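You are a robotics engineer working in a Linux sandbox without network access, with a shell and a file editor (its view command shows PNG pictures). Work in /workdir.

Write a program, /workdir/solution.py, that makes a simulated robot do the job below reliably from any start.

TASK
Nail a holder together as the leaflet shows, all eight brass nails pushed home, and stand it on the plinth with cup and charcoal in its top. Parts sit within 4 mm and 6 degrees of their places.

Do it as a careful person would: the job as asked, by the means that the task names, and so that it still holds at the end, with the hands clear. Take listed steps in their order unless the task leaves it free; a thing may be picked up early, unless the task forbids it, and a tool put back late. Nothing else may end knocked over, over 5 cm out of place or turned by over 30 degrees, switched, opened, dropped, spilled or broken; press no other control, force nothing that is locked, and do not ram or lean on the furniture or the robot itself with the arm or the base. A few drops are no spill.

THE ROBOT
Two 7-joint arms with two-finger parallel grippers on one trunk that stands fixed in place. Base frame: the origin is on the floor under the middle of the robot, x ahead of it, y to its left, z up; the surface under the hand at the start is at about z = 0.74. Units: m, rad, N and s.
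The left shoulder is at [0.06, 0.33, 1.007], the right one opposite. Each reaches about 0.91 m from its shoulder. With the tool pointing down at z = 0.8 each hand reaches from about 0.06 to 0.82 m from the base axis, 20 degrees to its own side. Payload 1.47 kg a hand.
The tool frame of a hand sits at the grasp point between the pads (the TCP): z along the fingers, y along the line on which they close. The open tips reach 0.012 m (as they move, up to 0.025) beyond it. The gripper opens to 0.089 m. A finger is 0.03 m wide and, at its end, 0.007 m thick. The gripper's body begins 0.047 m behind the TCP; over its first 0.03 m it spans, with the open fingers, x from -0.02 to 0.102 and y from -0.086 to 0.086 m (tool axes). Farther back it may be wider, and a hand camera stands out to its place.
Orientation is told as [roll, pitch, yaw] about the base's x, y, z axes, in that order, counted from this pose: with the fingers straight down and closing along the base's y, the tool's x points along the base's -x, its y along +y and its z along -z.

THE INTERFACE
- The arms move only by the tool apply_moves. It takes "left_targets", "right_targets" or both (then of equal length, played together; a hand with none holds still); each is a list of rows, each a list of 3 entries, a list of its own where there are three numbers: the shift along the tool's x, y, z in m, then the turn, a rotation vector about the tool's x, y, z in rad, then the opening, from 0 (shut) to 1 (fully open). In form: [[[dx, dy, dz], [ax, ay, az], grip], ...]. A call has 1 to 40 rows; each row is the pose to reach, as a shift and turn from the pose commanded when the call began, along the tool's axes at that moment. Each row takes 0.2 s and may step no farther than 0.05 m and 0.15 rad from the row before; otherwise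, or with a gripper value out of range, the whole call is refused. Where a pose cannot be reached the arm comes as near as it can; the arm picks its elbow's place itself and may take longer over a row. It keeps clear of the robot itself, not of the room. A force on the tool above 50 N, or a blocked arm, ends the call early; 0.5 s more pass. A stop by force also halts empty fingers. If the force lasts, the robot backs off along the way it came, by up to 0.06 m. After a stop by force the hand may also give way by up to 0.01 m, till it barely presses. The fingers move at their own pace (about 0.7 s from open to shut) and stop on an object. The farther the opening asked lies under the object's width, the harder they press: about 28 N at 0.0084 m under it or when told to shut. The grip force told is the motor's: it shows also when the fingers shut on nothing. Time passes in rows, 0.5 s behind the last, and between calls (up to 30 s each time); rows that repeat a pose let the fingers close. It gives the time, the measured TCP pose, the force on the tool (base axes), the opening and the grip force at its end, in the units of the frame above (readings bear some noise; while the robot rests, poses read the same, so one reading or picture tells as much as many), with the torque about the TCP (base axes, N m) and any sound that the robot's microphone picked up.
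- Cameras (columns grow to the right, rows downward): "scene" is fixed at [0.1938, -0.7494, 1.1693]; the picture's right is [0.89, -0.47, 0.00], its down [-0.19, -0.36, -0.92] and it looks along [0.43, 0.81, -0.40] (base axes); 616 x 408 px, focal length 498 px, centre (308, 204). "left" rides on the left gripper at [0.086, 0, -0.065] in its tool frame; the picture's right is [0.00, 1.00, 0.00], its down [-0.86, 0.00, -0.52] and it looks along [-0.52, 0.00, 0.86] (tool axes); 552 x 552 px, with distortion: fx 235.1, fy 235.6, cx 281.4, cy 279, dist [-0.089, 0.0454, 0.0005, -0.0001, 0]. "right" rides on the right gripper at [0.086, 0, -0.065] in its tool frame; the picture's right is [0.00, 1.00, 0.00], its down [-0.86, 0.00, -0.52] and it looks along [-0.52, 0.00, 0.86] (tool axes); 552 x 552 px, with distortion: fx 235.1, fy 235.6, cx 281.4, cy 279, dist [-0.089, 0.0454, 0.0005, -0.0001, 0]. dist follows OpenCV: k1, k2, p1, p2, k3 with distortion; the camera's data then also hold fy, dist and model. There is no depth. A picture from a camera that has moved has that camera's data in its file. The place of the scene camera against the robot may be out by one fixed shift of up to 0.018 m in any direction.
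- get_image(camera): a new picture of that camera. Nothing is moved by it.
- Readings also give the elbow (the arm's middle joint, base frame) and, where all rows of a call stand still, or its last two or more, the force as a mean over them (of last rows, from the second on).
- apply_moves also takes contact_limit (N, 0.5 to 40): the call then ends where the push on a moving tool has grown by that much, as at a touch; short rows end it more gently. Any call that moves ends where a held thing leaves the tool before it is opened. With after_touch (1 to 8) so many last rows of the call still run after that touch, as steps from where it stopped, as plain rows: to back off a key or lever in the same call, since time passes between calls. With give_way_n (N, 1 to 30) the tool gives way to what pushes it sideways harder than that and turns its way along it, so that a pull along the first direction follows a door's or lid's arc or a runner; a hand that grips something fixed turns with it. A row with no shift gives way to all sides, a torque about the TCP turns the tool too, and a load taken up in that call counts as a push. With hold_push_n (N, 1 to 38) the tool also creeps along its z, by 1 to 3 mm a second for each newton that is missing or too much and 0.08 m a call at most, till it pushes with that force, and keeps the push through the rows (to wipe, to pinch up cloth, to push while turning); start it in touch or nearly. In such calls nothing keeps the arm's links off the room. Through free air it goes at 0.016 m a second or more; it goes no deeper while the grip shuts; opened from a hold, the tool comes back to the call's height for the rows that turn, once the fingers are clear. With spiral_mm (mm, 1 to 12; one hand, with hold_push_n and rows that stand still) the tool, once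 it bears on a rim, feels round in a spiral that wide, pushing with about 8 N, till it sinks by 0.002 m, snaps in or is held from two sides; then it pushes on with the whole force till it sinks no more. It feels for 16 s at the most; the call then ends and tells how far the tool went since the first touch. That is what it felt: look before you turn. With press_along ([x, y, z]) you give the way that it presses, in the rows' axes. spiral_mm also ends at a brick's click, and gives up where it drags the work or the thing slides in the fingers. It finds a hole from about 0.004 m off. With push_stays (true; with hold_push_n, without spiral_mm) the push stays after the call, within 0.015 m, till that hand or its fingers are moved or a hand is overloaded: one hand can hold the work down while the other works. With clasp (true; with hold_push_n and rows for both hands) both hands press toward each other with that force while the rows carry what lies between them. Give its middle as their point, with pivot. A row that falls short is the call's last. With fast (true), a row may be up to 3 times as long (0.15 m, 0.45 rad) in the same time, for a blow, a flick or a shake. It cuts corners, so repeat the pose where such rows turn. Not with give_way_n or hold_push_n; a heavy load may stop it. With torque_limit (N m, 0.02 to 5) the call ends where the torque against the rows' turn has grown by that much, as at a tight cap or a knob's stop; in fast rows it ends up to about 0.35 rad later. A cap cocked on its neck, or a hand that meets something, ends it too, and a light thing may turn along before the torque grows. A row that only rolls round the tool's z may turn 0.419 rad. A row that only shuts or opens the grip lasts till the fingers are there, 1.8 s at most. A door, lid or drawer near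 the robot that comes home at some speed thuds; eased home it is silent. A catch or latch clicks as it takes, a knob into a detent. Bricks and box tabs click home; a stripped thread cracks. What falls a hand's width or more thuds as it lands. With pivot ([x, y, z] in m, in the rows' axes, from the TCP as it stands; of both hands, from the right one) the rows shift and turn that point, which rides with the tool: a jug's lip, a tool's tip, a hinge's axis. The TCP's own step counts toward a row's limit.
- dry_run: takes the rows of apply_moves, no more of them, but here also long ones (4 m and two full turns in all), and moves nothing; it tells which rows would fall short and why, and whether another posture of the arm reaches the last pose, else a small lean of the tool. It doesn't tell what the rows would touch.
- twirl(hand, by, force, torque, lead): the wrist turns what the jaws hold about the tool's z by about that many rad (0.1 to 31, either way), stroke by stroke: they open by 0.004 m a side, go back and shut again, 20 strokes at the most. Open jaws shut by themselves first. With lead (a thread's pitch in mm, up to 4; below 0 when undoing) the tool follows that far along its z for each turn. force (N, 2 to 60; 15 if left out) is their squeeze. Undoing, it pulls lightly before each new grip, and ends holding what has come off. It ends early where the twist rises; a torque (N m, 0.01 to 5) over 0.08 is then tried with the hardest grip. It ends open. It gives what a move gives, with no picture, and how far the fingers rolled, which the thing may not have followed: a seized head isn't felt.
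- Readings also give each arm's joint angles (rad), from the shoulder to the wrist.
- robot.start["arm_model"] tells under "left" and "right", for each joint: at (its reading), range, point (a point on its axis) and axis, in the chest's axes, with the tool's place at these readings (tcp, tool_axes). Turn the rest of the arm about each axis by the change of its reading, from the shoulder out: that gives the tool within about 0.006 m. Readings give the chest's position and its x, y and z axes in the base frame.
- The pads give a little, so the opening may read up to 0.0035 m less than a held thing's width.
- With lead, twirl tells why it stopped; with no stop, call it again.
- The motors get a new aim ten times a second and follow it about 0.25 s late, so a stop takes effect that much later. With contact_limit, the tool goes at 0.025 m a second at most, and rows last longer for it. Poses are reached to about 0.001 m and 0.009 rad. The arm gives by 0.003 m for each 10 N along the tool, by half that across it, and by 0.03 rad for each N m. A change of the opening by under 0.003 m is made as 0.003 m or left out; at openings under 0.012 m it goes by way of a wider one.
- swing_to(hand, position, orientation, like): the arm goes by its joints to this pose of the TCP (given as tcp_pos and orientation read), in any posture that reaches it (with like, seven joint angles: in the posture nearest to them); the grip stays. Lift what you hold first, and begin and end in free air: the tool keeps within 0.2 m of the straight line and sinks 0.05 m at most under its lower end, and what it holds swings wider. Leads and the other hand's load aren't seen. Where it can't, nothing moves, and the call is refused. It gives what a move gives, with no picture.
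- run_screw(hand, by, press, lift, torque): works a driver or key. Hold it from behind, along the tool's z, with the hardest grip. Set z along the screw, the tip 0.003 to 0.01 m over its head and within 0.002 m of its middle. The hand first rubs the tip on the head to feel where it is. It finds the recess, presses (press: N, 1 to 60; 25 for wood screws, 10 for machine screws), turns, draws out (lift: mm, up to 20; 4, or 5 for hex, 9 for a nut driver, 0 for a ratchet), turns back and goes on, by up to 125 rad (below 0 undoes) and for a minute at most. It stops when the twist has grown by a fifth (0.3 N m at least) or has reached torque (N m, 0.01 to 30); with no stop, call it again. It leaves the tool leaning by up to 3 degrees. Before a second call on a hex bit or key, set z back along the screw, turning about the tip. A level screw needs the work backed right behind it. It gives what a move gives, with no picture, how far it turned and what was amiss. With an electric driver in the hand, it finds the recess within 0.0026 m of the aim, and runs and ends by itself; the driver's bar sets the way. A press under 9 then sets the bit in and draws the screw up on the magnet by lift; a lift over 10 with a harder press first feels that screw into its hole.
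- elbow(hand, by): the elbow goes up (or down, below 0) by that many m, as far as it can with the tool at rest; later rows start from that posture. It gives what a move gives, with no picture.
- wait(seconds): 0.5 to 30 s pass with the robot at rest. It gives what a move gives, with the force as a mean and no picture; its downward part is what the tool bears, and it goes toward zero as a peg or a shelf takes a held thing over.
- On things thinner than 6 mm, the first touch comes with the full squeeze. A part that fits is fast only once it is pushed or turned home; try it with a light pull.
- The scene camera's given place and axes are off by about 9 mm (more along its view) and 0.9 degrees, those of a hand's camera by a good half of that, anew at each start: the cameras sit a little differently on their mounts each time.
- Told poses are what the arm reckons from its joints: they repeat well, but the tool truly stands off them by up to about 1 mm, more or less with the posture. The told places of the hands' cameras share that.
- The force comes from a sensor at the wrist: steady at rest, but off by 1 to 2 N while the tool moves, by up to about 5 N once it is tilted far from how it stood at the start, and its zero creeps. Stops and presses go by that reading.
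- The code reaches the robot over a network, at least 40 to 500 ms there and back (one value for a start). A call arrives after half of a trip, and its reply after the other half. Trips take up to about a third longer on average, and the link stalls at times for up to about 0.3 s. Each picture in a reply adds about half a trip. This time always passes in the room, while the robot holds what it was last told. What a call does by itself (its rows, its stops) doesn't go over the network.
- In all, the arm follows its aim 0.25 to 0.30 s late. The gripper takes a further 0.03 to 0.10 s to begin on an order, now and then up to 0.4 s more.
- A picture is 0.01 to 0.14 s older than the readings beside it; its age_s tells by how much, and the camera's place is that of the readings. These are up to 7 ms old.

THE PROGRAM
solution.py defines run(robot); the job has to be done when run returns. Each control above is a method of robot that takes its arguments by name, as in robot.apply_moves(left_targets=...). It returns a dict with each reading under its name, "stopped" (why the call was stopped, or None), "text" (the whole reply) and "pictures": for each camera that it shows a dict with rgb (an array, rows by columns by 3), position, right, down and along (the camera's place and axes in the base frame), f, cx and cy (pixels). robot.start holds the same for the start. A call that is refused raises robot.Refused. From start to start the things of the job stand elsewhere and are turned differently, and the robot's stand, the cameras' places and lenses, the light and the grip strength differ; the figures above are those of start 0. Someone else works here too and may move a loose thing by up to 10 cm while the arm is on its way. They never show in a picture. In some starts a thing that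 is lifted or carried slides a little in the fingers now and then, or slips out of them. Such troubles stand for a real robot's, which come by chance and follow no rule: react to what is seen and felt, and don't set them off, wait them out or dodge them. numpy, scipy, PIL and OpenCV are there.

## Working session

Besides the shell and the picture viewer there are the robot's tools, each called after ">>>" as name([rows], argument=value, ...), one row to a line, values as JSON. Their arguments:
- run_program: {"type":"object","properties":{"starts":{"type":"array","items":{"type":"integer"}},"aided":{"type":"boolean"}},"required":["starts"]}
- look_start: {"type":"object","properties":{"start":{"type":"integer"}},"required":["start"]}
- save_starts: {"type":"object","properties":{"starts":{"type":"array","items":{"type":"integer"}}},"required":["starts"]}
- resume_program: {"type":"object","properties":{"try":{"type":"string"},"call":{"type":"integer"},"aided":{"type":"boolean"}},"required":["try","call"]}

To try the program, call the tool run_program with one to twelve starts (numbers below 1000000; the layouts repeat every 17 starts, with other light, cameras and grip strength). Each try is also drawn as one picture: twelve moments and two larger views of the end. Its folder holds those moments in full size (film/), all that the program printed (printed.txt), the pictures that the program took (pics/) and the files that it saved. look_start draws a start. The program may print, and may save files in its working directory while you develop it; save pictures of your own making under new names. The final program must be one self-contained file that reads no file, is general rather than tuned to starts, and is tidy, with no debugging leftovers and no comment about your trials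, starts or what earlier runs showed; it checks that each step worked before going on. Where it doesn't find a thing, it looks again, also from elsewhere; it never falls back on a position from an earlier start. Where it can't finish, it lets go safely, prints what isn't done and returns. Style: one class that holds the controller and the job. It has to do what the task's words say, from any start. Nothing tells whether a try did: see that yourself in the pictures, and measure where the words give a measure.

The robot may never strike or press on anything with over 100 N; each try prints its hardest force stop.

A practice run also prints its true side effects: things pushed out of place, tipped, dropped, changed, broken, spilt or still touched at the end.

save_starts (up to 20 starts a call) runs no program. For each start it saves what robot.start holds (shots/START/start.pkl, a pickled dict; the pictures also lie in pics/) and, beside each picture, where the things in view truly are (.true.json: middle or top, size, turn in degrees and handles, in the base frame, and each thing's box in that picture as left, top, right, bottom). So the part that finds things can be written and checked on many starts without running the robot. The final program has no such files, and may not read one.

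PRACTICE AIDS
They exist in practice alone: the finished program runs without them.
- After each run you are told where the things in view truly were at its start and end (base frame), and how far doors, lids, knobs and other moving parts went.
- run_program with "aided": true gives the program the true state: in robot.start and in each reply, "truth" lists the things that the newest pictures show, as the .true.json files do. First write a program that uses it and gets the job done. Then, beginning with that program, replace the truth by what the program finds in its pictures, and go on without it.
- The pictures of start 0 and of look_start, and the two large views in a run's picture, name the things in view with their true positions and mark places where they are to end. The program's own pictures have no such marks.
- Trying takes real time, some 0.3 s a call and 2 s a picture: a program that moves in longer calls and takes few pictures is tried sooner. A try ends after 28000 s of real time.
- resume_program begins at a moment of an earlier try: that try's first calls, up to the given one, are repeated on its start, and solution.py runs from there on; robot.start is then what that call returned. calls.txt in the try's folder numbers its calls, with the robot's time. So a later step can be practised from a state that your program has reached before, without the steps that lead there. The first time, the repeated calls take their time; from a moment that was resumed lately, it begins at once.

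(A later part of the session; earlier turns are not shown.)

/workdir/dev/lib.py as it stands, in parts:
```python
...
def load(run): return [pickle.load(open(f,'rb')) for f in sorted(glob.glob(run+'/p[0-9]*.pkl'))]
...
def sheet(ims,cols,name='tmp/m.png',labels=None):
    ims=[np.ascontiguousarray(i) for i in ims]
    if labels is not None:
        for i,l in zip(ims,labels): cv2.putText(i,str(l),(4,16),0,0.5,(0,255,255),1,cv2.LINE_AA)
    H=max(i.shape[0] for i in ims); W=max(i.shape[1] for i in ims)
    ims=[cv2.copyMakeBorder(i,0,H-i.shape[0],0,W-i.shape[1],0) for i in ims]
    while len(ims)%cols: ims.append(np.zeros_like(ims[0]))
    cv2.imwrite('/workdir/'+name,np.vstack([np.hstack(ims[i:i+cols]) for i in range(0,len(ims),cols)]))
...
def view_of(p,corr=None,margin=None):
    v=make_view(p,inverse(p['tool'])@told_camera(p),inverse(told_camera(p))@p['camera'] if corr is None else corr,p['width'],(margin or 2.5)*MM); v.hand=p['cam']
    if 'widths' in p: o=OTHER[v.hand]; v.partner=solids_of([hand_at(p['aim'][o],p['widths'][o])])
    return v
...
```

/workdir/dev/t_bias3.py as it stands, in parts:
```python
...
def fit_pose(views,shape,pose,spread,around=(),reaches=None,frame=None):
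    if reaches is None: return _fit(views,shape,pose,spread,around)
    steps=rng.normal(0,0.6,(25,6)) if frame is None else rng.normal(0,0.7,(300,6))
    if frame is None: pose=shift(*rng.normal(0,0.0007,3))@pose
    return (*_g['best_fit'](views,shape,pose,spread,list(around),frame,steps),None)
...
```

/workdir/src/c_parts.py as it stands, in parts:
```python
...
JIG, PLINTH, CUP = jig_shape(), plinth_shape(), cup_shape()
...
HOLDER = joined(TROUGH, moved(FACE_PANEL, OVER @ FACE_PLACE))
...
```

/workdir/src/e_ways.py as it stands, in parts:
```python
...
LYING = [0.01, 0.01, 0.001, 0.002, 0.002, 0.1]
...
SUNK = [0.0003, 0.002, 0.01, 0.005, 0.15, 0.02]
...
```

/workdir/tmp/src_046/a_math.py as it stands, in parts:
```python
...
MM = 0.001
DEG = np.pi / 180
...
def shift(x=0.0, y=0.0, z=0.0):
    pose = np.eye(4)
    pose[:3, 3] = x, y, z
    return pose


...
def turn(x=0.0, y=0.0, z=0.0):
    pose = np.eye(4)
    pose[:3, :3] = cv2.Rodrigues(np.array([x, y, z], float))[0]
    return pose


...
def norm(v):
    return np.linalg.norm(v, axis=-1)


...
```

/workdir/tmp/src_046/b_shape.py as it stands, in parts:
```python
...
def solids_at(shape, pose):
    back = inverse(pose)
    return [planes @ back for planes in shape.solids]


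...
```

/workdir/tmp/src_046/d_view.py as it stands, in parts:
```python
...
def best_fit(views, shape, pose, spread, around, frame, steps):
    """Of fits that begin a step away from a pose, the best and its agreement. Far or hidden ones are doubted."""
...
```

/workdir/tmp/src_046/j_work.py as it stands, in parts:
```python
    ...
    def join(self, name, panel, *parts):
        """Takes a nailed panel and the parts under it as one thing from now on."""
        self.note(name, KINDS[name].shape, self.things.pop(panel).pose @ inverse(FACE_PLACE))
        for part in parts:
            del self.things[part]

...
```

>>> run_program(starts=[265,276,261,264,257,270], aided=true)

```text
start 265: the program ran to its end; ended at 67 s after 29 calls; force stops 0; side effects: none; picture: runs/048_start265/film.png
truly, at the start (base frame, m): small plinth middle [0.576, -0.227, 0.76], turned -96.0 degrees; drilled side panel middle [0.47, 0.322, 0.78], turned -98.0 degrees; drilled side panel middle [0.423, 0.328, 0.78], turned -98.0 degrees; drilled keyhole panel middle [0.628, 0.295, 0.764], turned -169.0 degrees; drilled keyhole panel middle [0.603, 0.417, 0.764], turned -169.0 degrees; tin cup middle [0.566, -0.368, 0.76], turned -112.0 degrees; charcoal tablet middle [0.413, -0.065, 0.748], turned 28.0 degrees; brass dome nail middle [0.641, -0.38, 0.744], turned -63.0 degrees; brass dome nail middle [0.683, -0.445, 0.744], turned 176.0 degrees; brass dome nail middle [0.672, -0.254, 0.744], turned 98.0 degrees; brass dome nail middle [0.673, -0.289, 0.744], turned -168.0 degrees; brass dome nail middle [0.42, -0.01, 0.744], turned 172.0 degrees; brass dome nail middle [0.713, -0.279, 0.744], turned 76.0 degrees; slotted block middle [0.447, 0.325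, 0.754], turned -98.0 degrees; nail block middle [0.462, -0.27, 0.746], turned -90.0 degrees; panel rest middle [0.616, 0.353, 0.75], turned -79.0 degrees
truly, at the end (base frame, m): small plinth middle [0.576, -0.227, 0.76], turned -96.0 degrees; drilled side panel middle [0.47, 0.322, 0.78], turned -98.0 degrees; drilled side panel middle [0.423, 0.328, 0.78], turned -98.0 degrees; drilled keyhole panel middle [0.628, 0.295, 0.764], turned -169.0 degrees; drilled keyhole panel middle [0.603, 0.417, 0.764], turned -169.0 degrees; tin cup middle [0.566, -0.368, 0.76], turned -112.0 degrees; charcoal tablet middle [0.415, -0.123, 0.748], turned 27.0 degrees; brass dome nail middle [0.42, -0.01, 0.744], turned 172.0 degrees; nail block middle [0.462, -0.27, 0.746], turned -90.0 degrees; slotted block middle [0.447, 0.325, 0.754], turned -98.0 degrees; panel rest middle [0.616, 0.353, 0.75], turned -79.0 degrees; brass thumb nut middle [0.58, 0.65, 0.747], turned -90.0 degrees; short slat middle [0.452, 0.66, 0.753], turned 0.0 degrees; leaflet middle [0.796, -0.01, 0.873], turned -90.0 degrees; brass thumb nut middle [0.645, 0.65, 0.747], turned -90.0 degrees; short slat middle [0.452, 0.709, 0.753], turned 0.0 degrees
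~~~~~~~~~~~^^^^^^^^^^^^^^^^^^^^^^^^^^^^^^^^^^^
  File "solution.py", line 1906, in confirm
    raise Trouble(f"the {item.name} isn't where it was")
<run_path>.Trouble: the charcoal isn't where it was

char [46.6 34.6 -0.1]

start 276: the program ran to its end; ended at 99 s after 46 calls; force stops 0; side effects: none; picture: runs/048_start276/film.png
truly, at the start (base frame, m): small plinth middle [0.305, 0.037, 0.76], turned -8.0 degrees; drilled side panel middle [0.359, 0.286, 0.78], turned -99.0 degrees; drilled side panel middle [0.312, 0.294, 0.78], turned -99.0 degrees; drilled keyhole panel middle [0.498, 0.289, 0.764], turned 179.0 degrees; drilled keyhole panel middle [0.5, 0.414, 0.764], turned 179.0 degrees; tin cup middle [0.602, -0.26, 0.76], turned -100.0 degrees; charcoal tablet middle [0.302, -0.4, 0.748], turned -149.0 degrees; brass dome nail middle [0.291, -0.293, 0.744], turned -16.0 degrees; brass dome nail middle [0.439, -0.459, 0.744], turned 161.0 degrees; brass dome nail middle [0.47, -0.223, 0.744], turned 168.0 degrees; brass dome nail middle [0.441, -0.168, 0.744], turned -63.0 degrees; brass dome nail middle [0.441, -0.268, 0.744], turned 112.0 degrees; nail block middle [0.362, -0.27, 0.746], turned -90.0 degrees; leaflet middle [0.699, 0.044, 0.873], turned -89.0 degrees; slotted block middle [0.335, 0.29, 0.754], turned -99.0 degrees
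truly, at the end (base frame, m): small plinth middle [0.305, 0.037, 0.76], turned -8.0 degrees; drilled side panel middle [0.359, 0.286, 0.78], turned -99.0 degrees; drilled side panel middle [0.312, 0.294, 0.78], turned -99.0 degrees; drilled keyhole panel middle [0.498, 0.289, 0.764], turned 179.0 degrees; drilled keyhole panel middle [0.5, 0.414, 0.764], turned 179.0 degrees; tin cup middle [0.602, -0.26, 0.76], turned -100.0 degrees; charcoal tablet middle [0.603, -0.257, 0.752], turned -44.0 degrees; brass dome nail middle [0.527, -0.173, 0.744], turned -132.0 degrees; brass dome nail middle [0.291, -0.293, 0.744], turned -16.0 degrees; brass dome nail middle [0.439, -0.459, 0.744], turned 161.0 degrees; brass dome nail middle [0.533, -0.225, 0.744], turned 133.0 degrees; brass dome nail middle [0.47, -0.223, 0.744], turned 168.0 degrees; brass dome nail middle [0.441, -0.168, 0.744], turned -63.0 degrees; brass dome nail middle [0.441, -0.268, 0.744], turned 112.0 degrees; brass dome nail middle [0.668, -0.354, 0.744], turned 66.0 degrees; panel rest middle [0.499, 0.349, 0.75], turned -91.0 degrees
char [-0.4 -0.3 -0.9] | char(held) [-0.8 0.3 -0.1] | cup [ 1.1 0.3 -0.4] | lean -15 | BEFORE [ 2.1 -0.6 15. ] | OPEN [ 3.1 -0.4 12. ] | cup [ 1. -0. -0.5] | END [ 3.1 -0.4 12. ]

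start 261: the program ran to its end; ended at 106 s after 48 calls; force stops 0; side effects: none; picture: runs/048_start261/film.png
truly, at the start (base frame, m): small plinth middle [0.435, -0.163, 0.76], turned -102.0 degrees; drilled side panel middle [0.301, 0.376, 0.78], turned -105.0 degrees; drilled side panel middle [0.255, 0.388, 0.78], turned -105.0 degrees; drilled keyhole panel middle [0.439, 0.306, 0.764], turned -180.0 degrees; drilled keyhole panel middle [0.438, 0.431, 0.764], turned -180.0 degrees; tin cup middle [0.443, -0.294, 0.76], turned -149.0 degrees; charcoal tablet middle [0.274, -0.036, 0.748], turned -171.0 degrees; brass dome nail middle [0.229, -0.036, 0.744], turned 139.0 degrees; brass dome nail middle [0.28, -0.381, 0.744], turned 114.0 degrees; brass dome nail middle [0.619, -0.268, 0.744], turned 135.0 degrees; brass dome nail middle [0.315, -0.332, 0.744], turned 86.0 degrees; brass dome nail middle [0.247, 0.079, 0.744], turned -152.0 degrees; brass dome nail middle [0.264, 0.039, 0.744], turned 52.0 degrees; brass dome nail middle [0.299, -0.119, 0.744], turned 6.0 degrees; brass dome nail middle [0.366, -0.433, 0.744], turned -115.0 degrees; leaflet middle [0.648, 0.046, 0.873], turned -91.0 degrees
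truly, at the end (base frame, m): small plinth middle [0.435, -0.163, 0.76], turned -102.0 degrees; drilled side panel middle [0.301, 0.376, 0.78], turned -105.0 degrees; drilled side panel middle [0.255, 0.388, 0.78], turned -105.0 degrees; drilled keyhole panel middle [0.439, 0.306, 0.764], turned -180.0 degrees; drilled keyhole panel middle [0.438, 0.431, 0.764], turned -180.0 degrees; tin cup middle [0.443, -0.294, 0.76], turned -149.0 degrees; charcoal tablet middle [0.442, -0.295, 0.752], turned 30.0 degrees; brass dome nail middle [0.229, -0.036, 0.744], turned 139.0 degrees; brass dome nail middle [0.28, -0.381, 0.744], turned 114.0 degrees; brass dome nail middle [0.315, -0.332, 0.744], turned 86.0 degrees; brass dome nail middle [0.247, 0.079, 0.744], turned -152.0 degrees; brass dome nail middle [0.264, 0.039, 0.744], turned 52.0 degrees; brass dome nail middle [0.299, -0.119, 0.744], turned 6.0 degrees; brass dome nail middle [0.366, -0.433, 0.744], turned -115.0 degrees; nail block middle [0.312, -0.22, 0.746], turned -90.0 degrees; panel rest middle [0.439, 0.366, 0.75], turned -90.0 degrees
char [ 0.1 -0.4 0.2] | char(held) [-0.3 -0.4 -0.3] | cup [-0.7 0.2 -1.6] | lean -1 | BEFORE [ 0. 0. 14.] | OPEN [-1.4 -0.4 12. ] | cup [-0.9 0. -1.2] | END [-1.4 -0.4 12. ]

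start 264: the program ran to its end; ended at 111 s after 47 calls; force stops 0; side effects: none; picture: runs/048_start264/film.png
truly, at the start (base frame, m): small plinth middle [0.553, -0.188, 0.76], turned -77.0 degrees; drilled side panel middle [0.414, 0.326, 0.78], turned -104.0 degrees; drilled side panel middle [0.367, 0.338, 0.78], turned -104.0 degrees; drilled keyhole panel middle [0.558, 0.343, 0.764], turned 170.0 degrees; drilled keyhole panel middle [0.581, 0.466, 0.764], turned 170.0 degrees; tin cup middle [0.642, -0.362, 0.76], turned 169.0 degrees; charcoal tablet middle [0.455, -0.393, 0.748], turned 168.0 degrees; brass dome nail middle [0.387, 0.049, 0.744], turned 7.0 degrees; brass dome nail middle [0.411, -0.363, 0.744], turned 56.0 degrees; brass dome nail middle [0.351, 0.01, 0.744], turned -23.0 degrees; brass dome nail middle [0.353, -0.351, 0.744], turned 29.0 degrees; brass dome nail middle [0.342, -0.306, 0.744], turned -82.0 degrees; brass dome nail middle [0.39, -0.083, 0.744], turned -47.0 degrees; nail block middle [0.412, -0.22, 0.746], turned -90.0 degrees; leaflet middle [0.746, 0.04, 0.873], turned -90.0 degrees; slotted block middle [0.391, 0.332, 0.754], turned -104.0 degrees
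truly, at the end (base frame, m): small plinth middle [0.553, -0.188, 0.76], turned -77.0 degrees; drilled side panel middle [0.414, 0.326, 0.78], turned -104.0 degrees; drilled side panel middle [0.367, 0.338, 0.78], turned -104.0 degrees; drilled keyhole panel middle [0.558, 0.343, 0.764], turned 170.0 degrees; drilled keyhole panel middle [0.581, 0.466, 0.764], turned 170.0 degrees; tin cup middle [0.642, -0.362, 0.76], turned 169.0 degrees; charcoal tablet middle [0.642, -0.363, 0.752], turned -145.0 degrees; brass dome nail middle [0.532, -0.339, 0.744], turned -128.0 degrees; brass dome nail middle [0.387, 0.049, 0.744], turned 7.0 degrees; brass dome nail middle [0.351, 0.01, 0.744], turned -23.0 degrees; brass dome nail middle [0.526, -0.28, 0.744], turned 38.0 degrees; brass dome nail middle [0.39, -0.083, 0.744], turned -47.0 degrees; slotted block middle [0.391, 0.332, 0.754], turned -104.0 degrees; panel rest middle [0.569, 0.402, 0.75], turned -100.0 degrees; nail block middle [0.412, -0.22, 0.746], turned -90.0 degrees; light switch middle [0.833, -0.5, 1.15], turned to 8.0 degrees (shut -8.0, open 8.0)
truly, parts that move: light switch turns from -8 (shut) to 8 (open) degrees: 8 at the start, 8 to 8 on the way, 8 at the end
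char [-0.2 -0.2 0.3] | char(held) [-0.2 -0.1 -0.1] | cup [ 0.2 -0.3 -0. ] | lean 1 | BEFORE [ 0. 0. 15.] | OPEN [-0.2 1. 12. ] | cup [ 0.2 -0.6 -0.1] | END [-0.2 1. 12. ]

start 257: the program ran to its end; ended at 94 s after 36 calls; force stops 0; side effects: hj coal is still touched; picture: runs/048_start257/film.png
truly, at the start (base frame, m): small plinth middle [0.564, -0.068, 0.76], turned -80.0 degrees; drilled side panel middle [0.412, 0.458, 0.78], turned -72.0 degrees; drilled side panel middle [0.367, 0.443, 0.78], turned -72.0 degrees; drilled keyhole panel middle [0.55, 0.413, 0.764], turned 180.0 degrees; drilled keyhole panel middle [0.55, 0.538, 0.764], turned 180.0 degrees; tin cup middle [0.633, -0.209, 0.76], turned 63.0 degrees; charcoal tablet middle [0.546, -0.2, 0.748], turned -102.0 degrees; brass dome nail middle [0.521, -0.263, 0.744], turned 100.0 degrees; brass dome nail middle [0.423, -0.254, 0.744], turned 9.0 degrees; brass dome nail middle [0.384, 0.085, 0.744], turned 111.0 degrees; brass dome nail middle [0.609, 0.011, 0.744], turned -12.0 degrees; brass dome nail middle [0.476, -0.147, 0.744], turned -92.0 degrees; brass dome nail middle [0.554, -0.151, 0.744], turned 74.0 degrees; brass dome nail middle [0.345, 0.03, 0.744], turned 134.0 degrees; nail block middle [0.412, -0.12, 0.746], turned -90.0 degrees
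truly, at the end (base frame, m): small plinth middle [0.564, -0.068, 0.76], turned -80.0 degrees; drilled side panel middle [0.412, 0.458, 0.78], turned -72.0 degrees; drilled side panel middle [0.367, 0.443, 0.78], turned -72.0 degrees; drilled keyhole panel middle [0.55, 0.413, 0.764], turned 180.0 degrees; drilled keyhole panel middle [0.55, 0.538, 0.764], turned 180.0 degrees; tin cup middle [0.678, -0.243, 0.76], turned 63.0 degrees; charcoal tablet middle [0.633, -0.209, 0.804], turned -132.0 degrees; brass dome nail middle [0.521, -0.263, 0.744], turned 100.0 degrees; brass dome nail middle [0.423, -0.254, 0.744], turned 9.0 degrees; brass dome nail middle [0.384, 0.085, 0.744], turned 111.0 degrees; brass dome nail middle [0.476, -0.147, 0.744], turned -92.0 degrees; brass dome nail middle [0.554, -0.151, 0.744], turned 74.0 degrees; brass dome nail middle [0.345, 0.03, 0.744], turned 134.0 degrees; slotted block middle [0.389, 0.45, 0.754], turned -72.0 degrees; panel rest middle [0.55, 0.473, 0.75], turned -90.0 degrees; nail block middle [0.412, -0.12, 0.746], turned -90.0 degrees
~~~~~~~~~~~~~~~~~~~~~~~~~~~~~~~^^^^^^^^^^^^^^^^^^^^
  File "solution.py", line 1906, in confirm
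    raise Trouble(f"the {item.name} isn't where it was")
<run_path>.Trouble: the cup isn't where it was

char [ 0.2 -0.6 0.4] | char(held) [-0. -0.5 0.5] | cup [ -9.3 -55.8 -0.4]

start 270: the program ran to its end; ended at 118 s after 47 calls; force stops 0; side effects: none; picture: runs/048_start270/film.png
truly, at the start (base frame, m): small plinth middle [0.648, -0.163, 0.76], turned 37.0 degrees; drilled side panel middle [0.503, 0.39, 0.78], turned -67.0 degrees; drilled side panel middle [0.459, 0.371, 0.78], turned -67.0 degrees; drilled keyhole panel middle [0.664, 0.318, 0.764], turned -173.0 degrees; drilled keyhole panel middle [0.648, 0.442, 0.764], turned -173.0 degrees; tin cup middle [0.752, -0.343, 0.76], turned 5.0 degrees; charcoal tablet middle [0.603, -0.37, 0.748], turned -173.0 degrees; brass dome nail middle [0.536, -0.424, 0.744], turned 54.0 degrees; brass dome nail middle [0.467, 0.132, 0.744], turned -37.0 degrees; brass dome nail middle [0.673, -0.248, 0.744], turned -1.0 degrees; brass dome nail middle [0.555, -0.113, 0.744], turned -53.0 degrees; brass dome nail middle [0.441, 0.059, 0.744], turned 58.0 degrees; brass dome nail middle [0.505, -0.126, 0.743], turned -172.0 degrees; brass dome nail middle [0.456, -0.345, 0.744], turned 38.0 degrees; brass dome nail middle [0.414, -0.114, 0.744], turned 107.0 degrees; nail block middle [0.506, -0.211, 0.746], turned -84.0 degrees
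truly, at the end (base frame, m): small plinth middle [0.648, -0.163, 0.76], turned 37.0 degrees; drilled side panel middle [0.503, 0.39, 0.78], turned -67.0 degrees; drilled side panel middle [0.459, 0.371, 0.78], turned -67.0 degrees; drilled keyhole panel middle [0.664, 0.318, 0.764], turned -173.0 degrees; drilled keyhole panel middle [0.648, 0.442, 0.764], turned -173.0 degrees; tin cup middle [0.752, -0.344, 0.76], turned 6.0 degrees; charcoal tablet middle [0.753, -0.344, 0.752], turned 76.0 degrees; brass dome nail middle [0.536, -0.424, 0.744], turned 54.0 degrees; brass dome nail middle [0.467, 0.132, 0.744], turned -37.0 degrees; brass dome nail middle [0.673, -0.248, 0.744], turned -1.0 degrees; brass dome nail middle [0.555, -0.113, 0.744], turned -53.0 degrees; brass dome nail middle [0.441, 0.059, 0.744], turned 58.0 degrees; brass dome nail middle [0.505, -0.126, 0.743], turned -172.0 degrees; brass dome nail middle [0.456, -0.345, 0.744], turned 38.0 degrees; brass dome nail middle [0.414, -0.114, 0.744], turned 107.0 degrees; slotted block middle [0.481, 0.381, 0.754], turned -67.0 degrees
char [-0.4 0.4 0.1] | char(held) [ 0.3 -0.5 0.4] | cup [ 0.4 -1.1 1. ] | lean -1 | BEFORE [ 1. -0.1 17. ] | OPEN [ 1. -0.1 12. ] | cup [ 1.3 -0.4 1.8] | END [ 1. -0.1 12. ]
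```

```bash
cd /workdir; cat dev/t_bias0.py; echo ------; cat dev/t_bias2.py; echo -----; cat dev/t_bias3.py; echo ----; cat dev/lib.py; grep -n "def best_fit" -A22 src/d_view.py; grep -n "def fit_pose" -A42 src/d_view.py
```

```text
exec(open('dev/lib.py').read())
import re,json
def truth(s,name):
    for f in glob.glob('shots/%d/pics/*.true.json'%(s%17)):
        for t in json.load(open(f))['things']:
            if t['name']==name: return np.array(t['centre'])
D=[]
for r in sorted(glob.glob('runs/03[68]_*')+glob.glob('runs/04[13]_*')):
    L=open(r+'/log.txt').read(); s=int(r.split('start')[1])
    if 'sits charcoal' not in L: continue
    T=L[L.index('STEP hang the cup'):]
    n=[int(x) for x in re.findall(r'\. pic (\d+) ',T)]
    if len(n)!=6: continue
    P=[pickle.load(open(r+'/p%03d.pkl'%i,'rb')) for i in n]
    D.append((s,P,truth(s,'tin cup'),truth(s,'charcoal tablet'),truth(s,'small plinth')))
pickle.dump(D,open('tmp/bias.pkl','wb')); print(len(D),[d[0] for d in D if d[2] is None or d[3] is None])
ims=[]
for s,P,*_ in D[-4:-2]:
    for k,pose in ((0,P[0]['things']['cup']),(1,P[1]['tool']@P[1]['load'][P[1]['cam']][1]),(2,P[2]['things']['cup'])):
        v=view_of(P[k]); pose=fit_pose([v],CUP,pose,LYING)[0]
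        ims.append(overlay(v,[(CUP,pose)],S=600,pad=6,spacing=4*MM))
sheet(ims,3)
------
import sys; src=open('dev/t_bias1.py').read(); exec(src[:src.index("if __name__")])
def chain(a):
    name,kw,sp=a; k,OLD,z=(0,CUP,0.74) if name=='cup' else (3,CHARCOAL,0.748)
    C=cupm(**kw) if name=='cup' else slab(circle(kw['r'],kw.get('n',16)),-kw.get('h',8),kw.get('h',8),[circle(kw['r'],kw.get('n',16))])
    E={k:[] for k in('pick','change','held','tilt','agr')}
    for (s,P,tc,tk,tp),v in zip(D,V):
        t=tc-(0,0,0.02) if name=='cup' else tk; p0=P[k]['things'][name]; F=flat(P[k]['tool'])
        p,ag,_=fit_pose([v[k]],C,placed(p0,(*p0[:2,3],z)),LYING,(),R); e=(p[:3,3]-t)@F
        if norm(e)>0.005: continue
        eo=(fit_pose([v[k]],OLD,p0,LYING,(),R)[0][:3,3]-t)@F
        T=P[k+1]['tool']; h0=shift(*flat(T)@(e-eo)*(1,1,1))@T@P[k+1]['load'][P[k+1]['cam']][1]
        h,ag2,_=fit_pose([v[k+1]],C,h0,sp,(),R,T@shift(z=0.02)); c=(h-h0)[:3,3]@flat(T)
        E['pick'].append(e[::2]/MM); E['change'].append(c[::2]/MM); E['held'].append((c+e)[::2]/MM); E['agr'].append([10*ag,10*ag2]); E['tilt'].append([(rotvec(h@inverse(h0))@flat(T))[1]/DEG])
    return '%s %s %s: '%(name,kw,sp[0])+' | '.join(k+' '+st(e) for k,e in E.items() if e)+' zmin %s'%np.sort(np.array(E['change'])[:,1])[:4].round(1)
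if __name__=='__main__':
    A=eval(sys.argv[1])
    with Pool(2) as pool:
        for l in pool.map(chain,A): print(l)
    E=[]
    for (s,P,tc,tk,tp),v in zip(D,V):
        e=(P[2]['things']['holder'][:3,3]-tp-(0,0,0.076))
        if norm(e)<0.005: E.append(e@flat(P[1]['tool'])/MM)
    print('holder',len(E),st(E))
-----
import sys; src=open('dev/t_bias2.py').read(); exec(src[:src.rindex("if __name__")])
_fit=fit_pose; rng=np.random.default_rng(0)
_g=dict(globals()); exec(''.join(l for l in open('src/d_view.py').read().split('def best_fit')[1].split('\ndef ')[0].join(['def best_fit','']).splitlines(True)),_g)
def fit_pose(views,shape,pose,spread,around=(),reaches=None,frame=None):
    if reaches is None: return _fit(views,shape,pose,spread,around)
    steps=rng.normal(0,0.6,(25,6)) if frame is None else rng.normal(0,0.7,(300,6))
    if frame is None: pose=shift(*rng.normal(0,0.0007,3))@pose
    return (*_g['best_fit'](views,shape,pose,spread,list(around),frame,steps),None)
def job(a): return chain(a) if len(a)==3 else cup_eval(a)
if __name__=='__main__':
    with Pool(2) as pool:
        for l in pool.map(job,eval(sys.argv[1]),1): print(l)
----
import glob,pickle,sys,time,os
for f in sorted(glob.glob('/workdir/src/[a-z]_*.py')): pass
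exec(''.join(open(f).read() for f in sorted(glob.glob('/workdir/src/[a-z]_*.py'))))
np.set_printoptions(suppress=True,linewidth=200)
def load(run): return [pickle.load(open(f,'rb')) for f in sorted(glob.glob(run+'/p[0-9]*.pkl'))]
def overlay(view,items,S=600,pad=15,gamma=0.7,others=(),window=None,spacing=2*MM):
    uv=[]; sol=sum((solids_at(s,p) for s,p in items),[])+list(others)
    for s,p in items:
        sm=edge_samples(s,spacing); i=visible_edges(view,sm,p,sol); uv.append(project(view,carry(p,sm.points[i])))
    uv=np.vstack(uv) if uv else np.zeros((0,2))
    if window is not None: c=np.array(window[:2]); h=window[2]
    elif len(uv): c=(uv.min(0)+uv.max(0))/2; h=(uv.max(0)-uv.min(0)).max()/2+pad
    else: c=np.array([276,276]); h=276
    k=S/(2*h); im=cv2.warpAffine((255*(view.rgb[:,:,::-1]/255.)**gamma).astype(np.uint8),np.array([[k,0,-(c[0]-h)*k],[0,k,-(c[1]-h)*k]]),(S,S),flags=cv2.INTER_CUBIC)
    for q in (uv-c+h)*k: cv2.circle(im,(int(q[0]*8),int(q[1]*8)),7,(255,255,0),-1,cv2.LINE_AA,3)
    return im
def sheet(ims,cols,name='tmp/m.png',labels=None):
    ims=[np.ascontiguousarray(i) for i in ims]
    if labels is not None:
        for i,l in zip(ims,labels): cv2.putText(i,str(l),(4,16),0,0.5,(0,255,255),1,cv2.LINE_AA)
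    H=max(i.shape[0] for i in ims); W=max(i.shape[1] for i in ims)
    ims=[cv2.copyMakeBorder(i,0,H-i.shape[0],0,W-i.shape[1],0) for i in ims]
    while len(ims)%cols: ims.append(np.zeros_like(ims[0]))
    cv2.imwrite('/workdir/'+name,np.vstack([np.hstack(ims[i:i+cols]) for i in range(0,len(ims),cols)]))
def shapefit(make,par,pose,views,spread,mount=None,reaches=(5,4,3,2,2,1.5,1.5),perview=False,others=(),pspread=3.0):
    names=list(par); p0=np.array([par[n] for n in names],float); n=len(names)
    base=make(**par); sm=edge_samples(base,2*MM); E=base.edges[sm.edge]
    sp=np.r_[spread,[pspread*MM]*n,[0.005]*3+[0.01]*3 if mount is not None else [1e-7]*6,([0.0003]*3+[0.001]*3)*len(views) if perview else []]
    x=np.zeros(len(sp)); cams=[v.camera.copy() for v in views]; cache={}
    def shp(x):
        key=x[6:6+n].tobytes()
        if key not in cache: cache[key]=make(**dict(zip(names,p0+x[6:6+n]/MM)))
        return cache[key]
    def pts(x):
        C=shp(x).corners; return carry(pose@nudge(x),C[E[:,0]]*(1-sm.part)+C[E[:,1]]*sm.part)
    def cam(x,k): return cams[k]@nudge(x[6+n:12+n])@(nudge(x[12+n+6*k:]) if perview else np.eye(4))
    for reach in reaches:
        P=pts(x); T=pose@nudge(x); obs=[]; sm.points=carry(inverse(T),P)
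        for k,v in enumerate(views):
            v.camera=cam(x,k); i=visible_edges(v,sm,T,solids_at(shp(x),T)+list(others))
            if len(i): obs.append((k,i)+find_edges(v,P[i],sm.along[i]@T[:3,:3].T,reach))
        def mis(x):
            P=pts(x); return np.concatenate([dot(project(views[k],P[i],cam(x,k))-f,a) for k,i,f,a,w in obs])
        w=np.concatenate([o[4] for o in obs]); x=solve(mis,w,sp,reach*0.6,x); r=mis(x)
    print('n',len(r),'score',(w*np.exp(-r*r)).mean().round(3),'med',np.median(abs(r[w>0.5])).round(3))
    for k,v in enumerate(views): v.camera=cam(x,k)
    out={k:round(float(v),2) for k,v in zip(names,p0+x[6:6+n]/MM)}; T=pose@nudge(x)
    print(out,(T[:3,3]/MM).round(1),(rotvec(T)/DEG).round(2)); 
    if mount is not None: print('mount',(x[6+n:12+n]*1000).round(2))
    return out,T
MOUNT = shift(0.0868, 0.0007, -0.0643) @ turn(y=-31.1 * DEG) @ turn(z=90 * DEG)
def survey_run(s): return sorted(glob.glob('/workdir/runs/00[567]_start%d'%s))[-1]
def all_truth(P):
    out=[]
    for p in P:
        for t in p['truth'] or []:
            if not any(t['name']==u['name'] and norm(np.array(t['centre'])-u['centre'])<0.004 for u in out): out.append(t)
    return out
def view_of(p,corr=None,margin=None):
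    v=make_view(p,inverse(p['tool'])@told_camera(p),inverse(told_camera(p))@p['camera'] if corr is None else corr,p['width'],(margin or 2.5)*MM); v.hand=p['cam']
    if 'widths' in p: o=OTHER[v.hand]; v.partner=solids_of([hand_at(p['aim'][o],p['widths'][o])])
    return v
def survey(s):
    P=load(survey_run(s)); C=pickle.load(open('/workdir/tmp/cal.pkl','rb'))[s]
    return [view_of(p,C[p['cam']][1]) for p in P],C[LEFT][0],all_truth(P)
def true_things(T,J):
    o=[('jig',JIG,J)]
    for t in T:
        c=t['centre']; B=shift(c[0],c[1],0.74); y=t.get('yaw',0)*DEG; n=t['name']
        if n=='small plinth': o.append(('plinth',PLINTH,B@turn(z=y)))
        if n=='tin cup': o.append(('cup',CUP,B@turn(z=y)))
        if n=='charcoal tablet': o.append(('charcoal',CHARCOAL,B))
        if n=='nail block': o.append(('nail block',NAIL_BLOCK,B@turn(z=y+np.pi/2)))
        if n=='slotted block': o.append(('slotted',SLOTTED_BLOCK,B@turn(z=y)))
        if n=='panel rest': o.append(('rack',RACK,B@turn(z=y+np.pi/2)))
        if n=='leaflet': o.append(('leaflet',LEAFLET,B@turn(z=y+np.pi/2)@shift(-0.0975)))
        if n=='drilled side panel': o.append(('side',SIDE_PANEL,B@turn(z=y+np.pi)@SIDE_REST))
        if n=='drilled keyhole panel': o.append(('face',FACE_PANEL,B@turn(z=y+np.pi)@FACE_REST))
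    return o
def known_solids(s,V,J,T):
    O=true_things(T,J)
    if not any(o[0]=='leaflet' for o in O):
        c=J[:2,3]; p=search(V,LEAFLET,shift(z=0.74),c+(0.05,-0.15),c+(0.25,0.15),np.arange(-10,11,2)*DEG,1,5*MM)[0][1]
        O.append(('leaflet',LEAFLET,fit_pose(V,LEAFLET,p,[0.01,0.01,0.001,0.002,0.002,0.1],solids_at(JIG,J))[0]))
    return O,sum((solids_at(o[1],o[2]) for o in O),[])
class _Fake:
    Refused=KeyError
    def __init__(s,n): s.start=pickle.load(open('/workdir/shots/%d/start.pkl'%n,'rb'))
def offline_job(s):
    self=Job(_Fake(s)); O=pickle.load(open('/workdir/tmp/O%d.pkl'%s,'rb')); n={}
    SH={'jig':JIG,'plinth':PLINTH,'cup':CUP,'charcoal':CHARCOAL,'nail block':NAIL_BLOCK,'slotted':SLOTTED_BLOCK,'rack':RACK,'leaflet':LEAFLET,'side':SIDE_PANEL,'face':FACE_PANEL}
    for k,p in O:
        n[k]=n.get(k,0)+1
        self.note({'side':'side panel %d'%n[k],'face':'keyhole panel %d'%n[k],'slotted':'slotted block'}.get(k,k),SH[k],p@CHARCOAL_REST if k=='charcoal' else p)
    self.note('borders',BORDERS,self.things['jig'].pose)
    for i,p in enumerate(pickle.load(open('/workdir/tmp/N%d.pkl'%s,'rb'))): self.note('nail %d'%(i+1),NAIL,p)
    return self
Job.log=lambda *a:None
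def eul(p): return '%s %s'%((p[:3,3]/MM).round(),(Rotation.from_matrix((p@DOWN)[:3,:3]).as_euler('xyz')/DEG).round())
def restored(path):
    import io
    d = {k: v for k, v in globals().items() if isinstance(v, SimpleNamespace) and k.isupper()}
    for k, v in KINDS.items():
        d['kind ' + k] = v
        for i, g in enumerate(v.all_grips): d['grip %s %d' % (k, i)] = g
    class U(pickle.Unpickler):
        def persistent_load(s, k): return d[k]
    self = Job.__new__(Job); vars(self).update(U(open(path,'rb')).load()); return self
156:def best_fit(views, shape, pose, spread, around, frame, steps):
157-    """Of fits that begin a step away from a pose, the best and its agreement. Far or hidden ones are doubted."""
158-    fits, expected = [], max(edges_shown(views, shape, pose, around), MM)
159-    for step in np.vstack([np.zeros(6), steps * spread]):
160-        fit, agreement, _ = fit_pose(views, shape, nudged(pose, step, frame), spread, around, (12, 8, 5, 3, 2, 1.5), frame)
161-        doubt = min(8 * apart(fit, pose)[0], 0.05) + max(1 - edges_shown(views, shape, fit, around) / expected, 0) ** 2 / 2
162-        fits.append((agreement - doubt, fit, agreement))
163-        merit, best, agreement = max(fits, key=lambda fit: fit[0])
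164-        if merit > 0.9 - 0.5 * len(fits) / len(steps) and sum(close(fit[1], best, MM, DEG) for fit in fits) > 2:
165-            break
166-    return best, agreement
167-
168-
169-def ground_grid(low, high, cell):
170-    return np.stack(np.meshgrid(np.arange(low[0], high[0], cell), np.arange(low[1], high[1], cell)), -1)
171-
172-
173-def at_height(grid, z):
174-    return np.concatenate([grid, np.full(grid.shape[:-1] + (1,), z)], -1)
175-
176-
177-def grain_at(views, grid, z):
178-    """How the pictures' edges run on a level plane: doubled directions, at most 1 long."""
123:def fit_pose(views, shape, pose, spread, around=(), reaches=(5, 3, 2, 1.5), frame=None, calibrate=False):
124-    """Lays a shape's edges on those in the views.
125-
126-    The spread says how far the pose may move and turn in the frame. Gives the pose, the share
127-    of the edges that agree, and (when calibrating) what is to be added to the cameras' poses.
128-    """
129-    samples = edge_samples(shape, 2 * MM)
130-    spread = np.maximum(np.r_[spread, [5 * MM] * 3 + [0.01] * 3] if calibrate else spread, 1e-7) * 0.3
131-    change, agreement = np.zeros(len(spread)), 0.0
132-
133-    def camera(view, c):
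134-        return view.camera @ nudge(c[6:]) if calibrate else view.camera
135-
136-    def misfit(c):
137-        points = carry(nudged(pose, c, frame), samples.points)
138-        return np.concatenate([dot(project(v, points[i], camera(v, c)) - at, across) for v, i, at, across, _ in found])
139-
140-    for reach in reaches:
141-        now, found = nudged(pose, change, frame), []
142-        for view in views:
143-            trial = SimpleNamespace(**{**vars(view), "camera": camera(view, change)})
144-            index = visible_edges(trial, samples, now, solids_at(shape, now) + list(around))
145-            if len(index):
146-                found.append((view, index) + find_edges(trial, carry(now, samples.points[index]),
147-                                                        samples.along[index] @ now[:3, :3].T, reach))
148-        if sum(len(f[1]) for f in found) < 20:
149-            return pose, 0.0, np.eye(4)
150-        strength = np.concatenate([f[4] for f in found])
151-        change = solve(misfit, strength, spread, 0.6 * reach, change)
152-        agreement = np.mean(strength * np.exp(-misfit(change) ** 2))
153-    return nudged(pose, change, frame), agreement, nudge(change[6:]) if calibrate else np.eye(4)
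154-
155-
156-def best_fit(views, shape, pose, spread, around, frame, steps):
157-    """Of fits that begin a step away from a pose, the best and its agreement. Far or hidden ones are doubted."""
158-    fits, expected = [], max(edges_shown(views, shape, pose, around), MM)
159-    for step in np.vstack([np.zeros(6), steps * spread]):
160-        fit, agreement, _ = fit_pose(views, shape, nudged(pose, step, frame), spread, around, (12, 8, 5, 3, 2, 1.5), frame)
161-        doubt = min(8 * apart(fit, pose)[0], 0.05) + max(1 - edges_shown(views, shape, fit, around) / expected, 0) ** 2 / 2
162-        fits.append((agreement - doubt, fit, agreement))
163-        merit, best, agreement = max(fits, key=lambda fit: fit[0])
164-        if merit > 0.9 - 0.5 * len(fits) / len(steps) and sum(close(fit[1], best, MM, DEG) for fit in fits) > 2:
165-            break
```

```bash
cd /workdir; python3 tmp/end046.py; for r in runs/046_*; do echo "$r: $(grep -E 'fetch cup|sits cup|sits charcoal' $r/log.txt | sed 's/^[^ ]* *[^ ]* //' | tr '\n' '|' | tr -s ' ' | cut -c1-260)"; done; cat dev/t_bias1.py
```

```text
260 holder-plinth [-0.9  1.3] 1.6 | cup-holder [0.7 2.8] 2.9 | coal-cup [-0.3  1. ] 1.0 | coal-holder [0.4 3.8] 3.8
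261 holder-plinth [ 1.6 -0.1] 1.6 | cup-holder [-0.1  2.5] 2.5 | coal-cup [1.9 0.5] 2.0 | coal-holder [1.8 3. ] 3.5
262 holder-plinth [-0.6  0.4] 0.8 | cup-holder [0.3 1. ] 1.0 | coal-cup [0.5 0.8] 1.0 | coal-holder [0.9 1.8] 2.0
263 holder-plinth [0.3 0.7] 0.8 | cup-holder [0.5 1.1] 1.2 | coal-cup [0. 0.] 0.0 | coal-holder [0.5 1.1] 1.2
264 holder-plinth [-0.5 -0.1] 0.6 | cup-holder [-1.1 -2.6] 2.8 | coal-cup [ 2.  -0.4] 2.0 | coal-holder [ 0.9 -3. ] 3.1
265 holder-plinth [ 0.  -0.2] 0.2 | cup-holder [-0.1  1.2] 1.2 | coal-cup [3.9 1.4] 4.1 | coal-holder [3.7 2.7] 4.6
266 holder-plinth [-0.5  1.5] 1.6 | cup-holder [0.3 0.7] 0.8 | coal-cup [0. 0.] 0.0 | coal-holder [0.3 0.7] 0.8
268 holder-plinth [-0.6  0.4] 0.7 | cup-holder [2.1 2.9] 3.5 | coal-cup [-1.  -0.2] 1.0 | coal-holder [1.1 2.7] 2.9
269 holder-plinth [-1.2 -0.2] 1.2 | cup-holder [ 0.4 -1. ] 1.0 | coal-cup [ 1.1 -0.9] 1.4 | coal-holder [ 1.5 -1.8] 2.4
270 holder-plinth [ 0.6 -0.4] 0.8 | cup-holder [ 1.3 -2.1] 2.5 | coal-cup [-1.4 -0.2] 1.4 | coal-holder [-0.1 -2.4] 2.4
276 holder-plinth [0.9 0.6] 1.1 | cup-holder [-0.1  0.5] 0.5 | coal-cup [ 5.1 -0.3] 5.1 | coal-holder [5.  0.2] 5.0
301 holder-plinth [-1.8  0. ] 1.8 | cup-holder [-0.4 -0.4] 0.6 | coal-cup [0. 0.] 0.0 | coal-holder [-0.4 -0.4] 0.6
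runs/046_start260: 
runs/046_start261: 
runs/046_start262: 
runs/046_start263: 
runs/046_start264: 
runs/046_start265: 
runs/046_start266: 
runs/046_start268: 
runs/046_start269: 
runs/046_start270: 
runs/046_start276: 
runs/046_start301: 
exec(open('dev/lib.py').read())
from multiprocessing import Pool
D=pickle.load(open('tmp/bias.pkl','rb')); V=[[view_of(p) for p in d[1]] for d in D]
def cupm(rx=28.2,ry=35.5,tab=42,th=19,fx=23.8,fy=30.4,ix=23.2,iy=29.6,t0=None,tz=(39.3,40.1)):
    def rim(x, y, z):
        half = [(x, 4 - y), (x, y - 4), (x - 4, y), (4 - x, y)]
        return [(a, b, z) for a, b in half] + [(-a, -b, z) for a, b in half]
    top, foot = rim(28.2, 35.5, 40), rim(fx, fy, 0)
    walls = [[(x * k, y * k, z) for x, y, z in (top[i], top[i - 1], foot[i], foot[i - 1]) for k in (0.975, 1)] for i in range(8)]
    return union(ring(rim(rx,ry,40), 1), ring(foot, -1), ring(rim(ix, iy, 0.8), 1),
                 *[filling(convex(wall)) for wall in walls + [foot + rim(fx, fy, 0.8)]],
                 *[box((s * (t0 or rx), s * tab), (-th, th), tz) for s in (-1, 1)])
def flat(tool): y=tool[:3,1]; return turn(z=np.arctan2(y[1],y[0])+np.pi/2)[:3,:3]
R=(12,8,5,3,2,1.5)
def st(a): a=np.array(a); return ' '.join('%+.1f±%.1f'%(m,s) for m,s in zip(a.mean(0),a.std(0)))
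def cup_eval(a):
    kw,zs=a; C=cupm(**kw); sp=[0.01,0.01,zs,0.002,0.002,0.1]; E={k:[] for k in('pick','held','hung','hover','two','z3','agr')}
    for (s,P,tc,tk,tp),v in zip(D,V):
        p,ag,_=fit_pose([v[0]],C,placed(P[0]['things']['cup'],(*P[0]['things']['cup'][:2,3],0.74)),sp,(),R); e=(p[:3,3]-tc+(0,0,0.02))
        if norm(e)<0.005:
            E['pick'].append((e@flat(P[0]['tool'])/MM)[::2]); E['agr'].append([ag*10])
            old=fit_pose([v[0]],CUP,P[0]['things']['cup'],LYING,(),R)[0]; eo=(old[:3,3]-tc+(0,0,0.02))@flat(P[0]['tool'])
            T=P[1]['tool']; h0=T@P[1]['load'][P[1]['cam']][1]; h=fit_pose([v[1]],C,h0,[0.01,0.002,0.01,0.005,0.15,0.1],(),R,T@shift(z=0.02))[0]
            E['held'].append((((h-h0)[:3,3]@flat(T)+eo)/MM)[:1])
        H=solids_at(HOLDER,P[4]['things']['holder']); c0=placed(P[4]['things']['cup'],(*P[4]['things']['cup'][:2,3],P[4]['things']['holder'][2,3]+0.028))
        ref=fit_pose([v[2],v[2],v[4],v[5]],C,c0,[0.01,0.01,0.003,0.01,0.01,0.1],H)[0]; E['z3'].append([(ref[2,3]-P[4]['things']['holder'][2,3])/MM])
        for k,i in (('hung',2),('hover',4)):
            E[k].append(((fit_pose([v[i]],C,c0,sp,H,R)[0]-ref)[:3,3]@flat(P[i]['tool'])/MM)[::2])
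    return '%s z%g: '%(kw,zs)+' | '.join(k+' '+st(e) for k,e in E.items() if e)
if __name__=='__main__':
    A=eval(sys.argv[1])
    with Pool(min(len(A),os.cpu_count())) as pool:
        for l in pool.map(cup_eval,A): print(l)grep: runs/046_start260/log.txt: No such file or directory
grep: runs/046_start261/log.txt: No such file or directory
grep: runs/046_start262/log.txt: No such file or directory
grep: runs/046_start263/log.txt: No such file or directory
grep: runs/046_start264/log.txt: No such file or directory
grep: runs/046_start265/log.txt: No such file or directory
grep: runs/046_start266/log.txt: No such file or directory
grep: runs/046_start268/log.txt: No such file or directory
grep: runs/046_start269/log.txt: No such file or directory
grep: runs/046_start270/log.txt: No such file or directory
grep: runs/046_start276/log.txt: No such file or directory
grep: runs/046_start301/log.txt: No such file or directory
```

```bash
cd /workdir; cat > dev/t_bias4.py <<'EOF'
exec(open('dev/lib.py').read())
import re
from multiprocessing import Pool
D=pickle.load(open('tmp/bias.pkl','rb'))
def flat(tool): y=tool[:3,1]; return turn(z=np.arctan2(y[1],y[0])+np.pi/2)[:3,:3]
def st(a): a=np.array(a); return ' '.join('%+.1f±%.1f'%(m,s) for m,s in zip(a.mean(0),a.std(0)))
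def one(d):
    s,P,tc,tk,tp=d; v=[view_of(p) for p in P]; rng=np.random.default_rng(s); o={}
    bf=lambda vs,sh,p,sp,ar=[],fr=None: best_fit(vs,sh,p,sp,list(ar),fr,rng.normal(0,0.6,(25,6)) if fr is None else rng.normal(0,0.7,(300,6)))
    F=flat(P[1]['tool']); T=P[1]['tool']
    p0=P[0]['things']['cup']; p,ag=bf([v[0]],CUP,p0,LYING); e=(p[:3,3]-tc+(0,0,0.02))@flat(P[0]['tool'])
    if norm(e)<0.005: o['pick']=e/MM
    h0=T@P[1]['load'][P[1]['cam']][1]; h,ag=bf([v[1]],CUP,h0,SUNK,[],T@shift(z=0.02)); o['heldchg']=(h-h0)[:3,3]@F/MM
    H0=P[1]['things']['holder']; ar=solids_at(CUP,h)+solids_at(PLINTH,P[1]['things']['plinth'])
    H1=P[2]['things']['holder']; c=P[4]['things']['cup']
    Href=fit_pose([v[2],v[4],v[5]],HOLDER,P[4]['things']['holder'],LYING,solids_at(CUP,c)+solids_at(PLINTH,P[1]['things']['plinth']))[0]
    tr=tp+(0,0,0.076)
    if norm(H1[:3,3]-tr)<0.006 and norm(H0[:3,3]-tr)<0.006:
        o['H0']=(H0[:3,3]-tr)@F/MM; o['H1']=(H1[:3,3]-tr)@F/MM; o['Href']=(Href[:3,3]-tr)@F/MM; o['H1-Href']=(H1-Href)[:3,3]@F/MM
    cref=fit_pose([v[2],v[2],v[4],v[5]],CUP,c,[0.01,0.01,0.003,0.01,0.01,0.1],solids_at(HOLDER,Href))[0]
    o['cup-holder']=(cref-Href)[:3,3]@F/MM
    o['rel-cref']=(P[2]['things']['cup']-cref)[:3,3]@F/MM
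    o['rel-H1']=(P[2]['things']['cup']-H1)[:3,3]@F/MM
    return s,round(P[1]['width']/MM),round(np.arcsin(T[2,0])/DEG),o
if __name__=='__main__':
    with Pool(2) as pool: R=pool.map(one,D)
    pickle.dump(R,open('tmp/bias4.pkl','wb'))
    for wide in (0,1):
        Q=[r for r in R if (r[1]>77)==wide]; print('tab grip' if wide else 'wall grip',len(Q))
        for k in R[-1][3]:
            a=[r[3][k] for r in Q if k in r[3]]
            if a: print('  ',k,len(a),st(a))
        print([(r[0]%17,r[2],round(float(r[3]['cup-holder'][0]),1)) for r in Q])
EOF
timeout 570 python3 dev/t_bias4.py
```

```text
wall grip 3
   heldchg 3 +0.1±0.2 +0.3±0.0 +0.9±1.0
   H0 2 -0.7±0.7 -0.8±0.3 -0.8±0.0
   H1 2 -0.9±1.5 -0.9±0.3 -1.1±0.0
   Href 2 -1.4±1.3 -0.7±0.5 -2.0±0.4
   H1-Href 2 +0.5±0.2 -0.2±0.2 +0.9±0.4
   cup-holder 3 +0.1±0.7 -0.7±0.2 +29.5±0.5
   rel-cref 3 -0.1±0.2 +0.5±0.2 +7.2±0.7
   rel-H1 3 +0.0±0.2 +0.1±0.1 +36.3±1.0
[(12, 8, -0.8), (12, 14, 0.4), (12, 14, 0.8)]
tab grip 40
   pick 40 -0.1±0.6 -0.2±0.8 -0.2±0.5
   heldchg 40 +0.4±0.9 -0.1±0.2 +0.7±1.1
   H0 37 +0.3±1.0 -0.2±1.1 -0.4±0.5
   H1 37 +0.0±0.9 -0.5±1.4 +0.1±0.3
   Href 37 +0.2±1.0 -0.5±1.3 -0.3±0.4
   H1-Href 37 -0.2±0.2 -0.0±0.3 +0.4±0.3
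   cup-holder 40 +0.7±0.4 +0.0±0.6 +28.4±0.4
   rel-cref 40 -0.8±0.5 +0.0±0.4 -0.4±0.4
   rel-H1 40 +0.1±0.4 +0.1±0.4 +27.7±0.5
[(0, 0, 0.6), (1, 0, 0.2), (2, 0, 0.5), (3, 0, 1.0), (4, 0, 1.4), (5, 0, 1.0), (6, 0, 0.8), (8, 0, 1.2), (9, -1, -0.3), (10, 0, 0.3), (11, 8, 0.6), (7, 0, -0.4), (8, 0, -0.1), (9, 0, 0.8), (10, 0, 0.7), (11, 0, 0.8), (13, 0, 1.0), (14, 0, 1.7), (15, 0, 1.2), (16, 0, 1.1), (0, 0, 1.1), (1, 0, 0.6), (3, 0, 0.4), (5, 0, 0.3), (6, 0, 0.5), (7, 0, 0.7), (10, 0, 0.5), (11, 8, 0.4), (8, 0, 1.4), (9, 0, 0.6), (13, 0, 1.1), (14, 0, 0.3), (15, 0, 0.7), (16, 0, 1.0), (0, 0, 0.3), (1, 0, 1.0), (2, 0, 0.7), (3, 0, 0.8), (4, 0, 0.9), (2, 0, 0.8)]
```

```bash
cd /workdir; ls runs/046_start260 runs/046_start260/film; ls runs/046_start260/pics | tail -14; tail -42 runs/046_start260/calls.txt | cut -c1-200
```

```text
runs/046_start260:
calls.txt
film
film.png
pics
printed.txt
solution.py

runs/046_start260/film:
00_0s.png
01_44s.png
02_121s.png
03_194s.png
04_279s.png
05_403s.png
06_628s.png
07_858s.png
08_1072s.png
09_1252s.png
10_1545s.png
11_1750s.png
789_right.json
789_right.png
793_right.json
793_right.png
804_right.json
804_right.png
810_right.json
810_right.png
813_right.json
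813_right.png
822_right.json
822_right.png
829_right.json
829_right.png
731 1664.9 s swing_to
732 1666.2 s apply_moves
733 1666.5 s get_image
734 1668.1 s apply_moves
735 1671.4 s apply_moves
736 1672.8 s apply_moves
737 1675.4 s apply_moves
738 1677.5 s swing_to
739 1679.0 s apply_moves
740 1681.5 s swing_to
741 1683.3 s swing_to
742 1685.4 s swing_to
743 1686.8 s apply_moves
744 1687.2 s get_image
745 1691.1 s apply_moves
746 1695.7 s apply_moves
747 1696.8 s apply_moves
748 1698.2 s apply_moves
749 1701.1 s apply_moves
750 1701.5 s get_image
751 1706.1 s swing_to
752 1707.9 s swing_to
753 1708.3 s get_image
754 1710.5 s apply_moves
755 1713.8 s apply_moves
756 1715.2 s apply_moves
757 1717.8 s apply_moves
758 1721.0 s swing_to
759 1723.2 s swing_to
760 1724.5 s apply_moves
761 1724.8 s get_image
762 1727.6 s apply_moves
763 1732.6 s apply_moves
764 1733.8 s apply_moves
765 1735.5 s apply_moves
766 1739.0 s apply_moves
767 1740.5 s apply_moves
768 1741.0 s get_image
769 1743.2 s swing_to
770 1745.9 s swing_to
771 1747.3 s apply_moves
772 1749.7 s apply_moves
```

```bash
cd /workdir; cat > /tmp/v.py <<'EOF'
exec(open('dev/lib.py').read())
ims=[];lab=[]
for s in (260,268):
    F=sorted(glob.glob('runs/046_start%d/pics/*.png'%s),key=lambda f:int(os.path.basename(f).split('_')[0]))
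    for f in (F[-5],F[-4],F[-1]):
        im=cv2.imread(f); ims.append(cv2.resize(im[140:420,140:420],(500,500),interpolation=cv2.INTER_CUBIC)); lab.append('%d %s'%(s,os.path.basename(f)))
sheet(ims,3,labels=lab)
EOF
python3 /tmp/v.py
```

```text
(no output)
```

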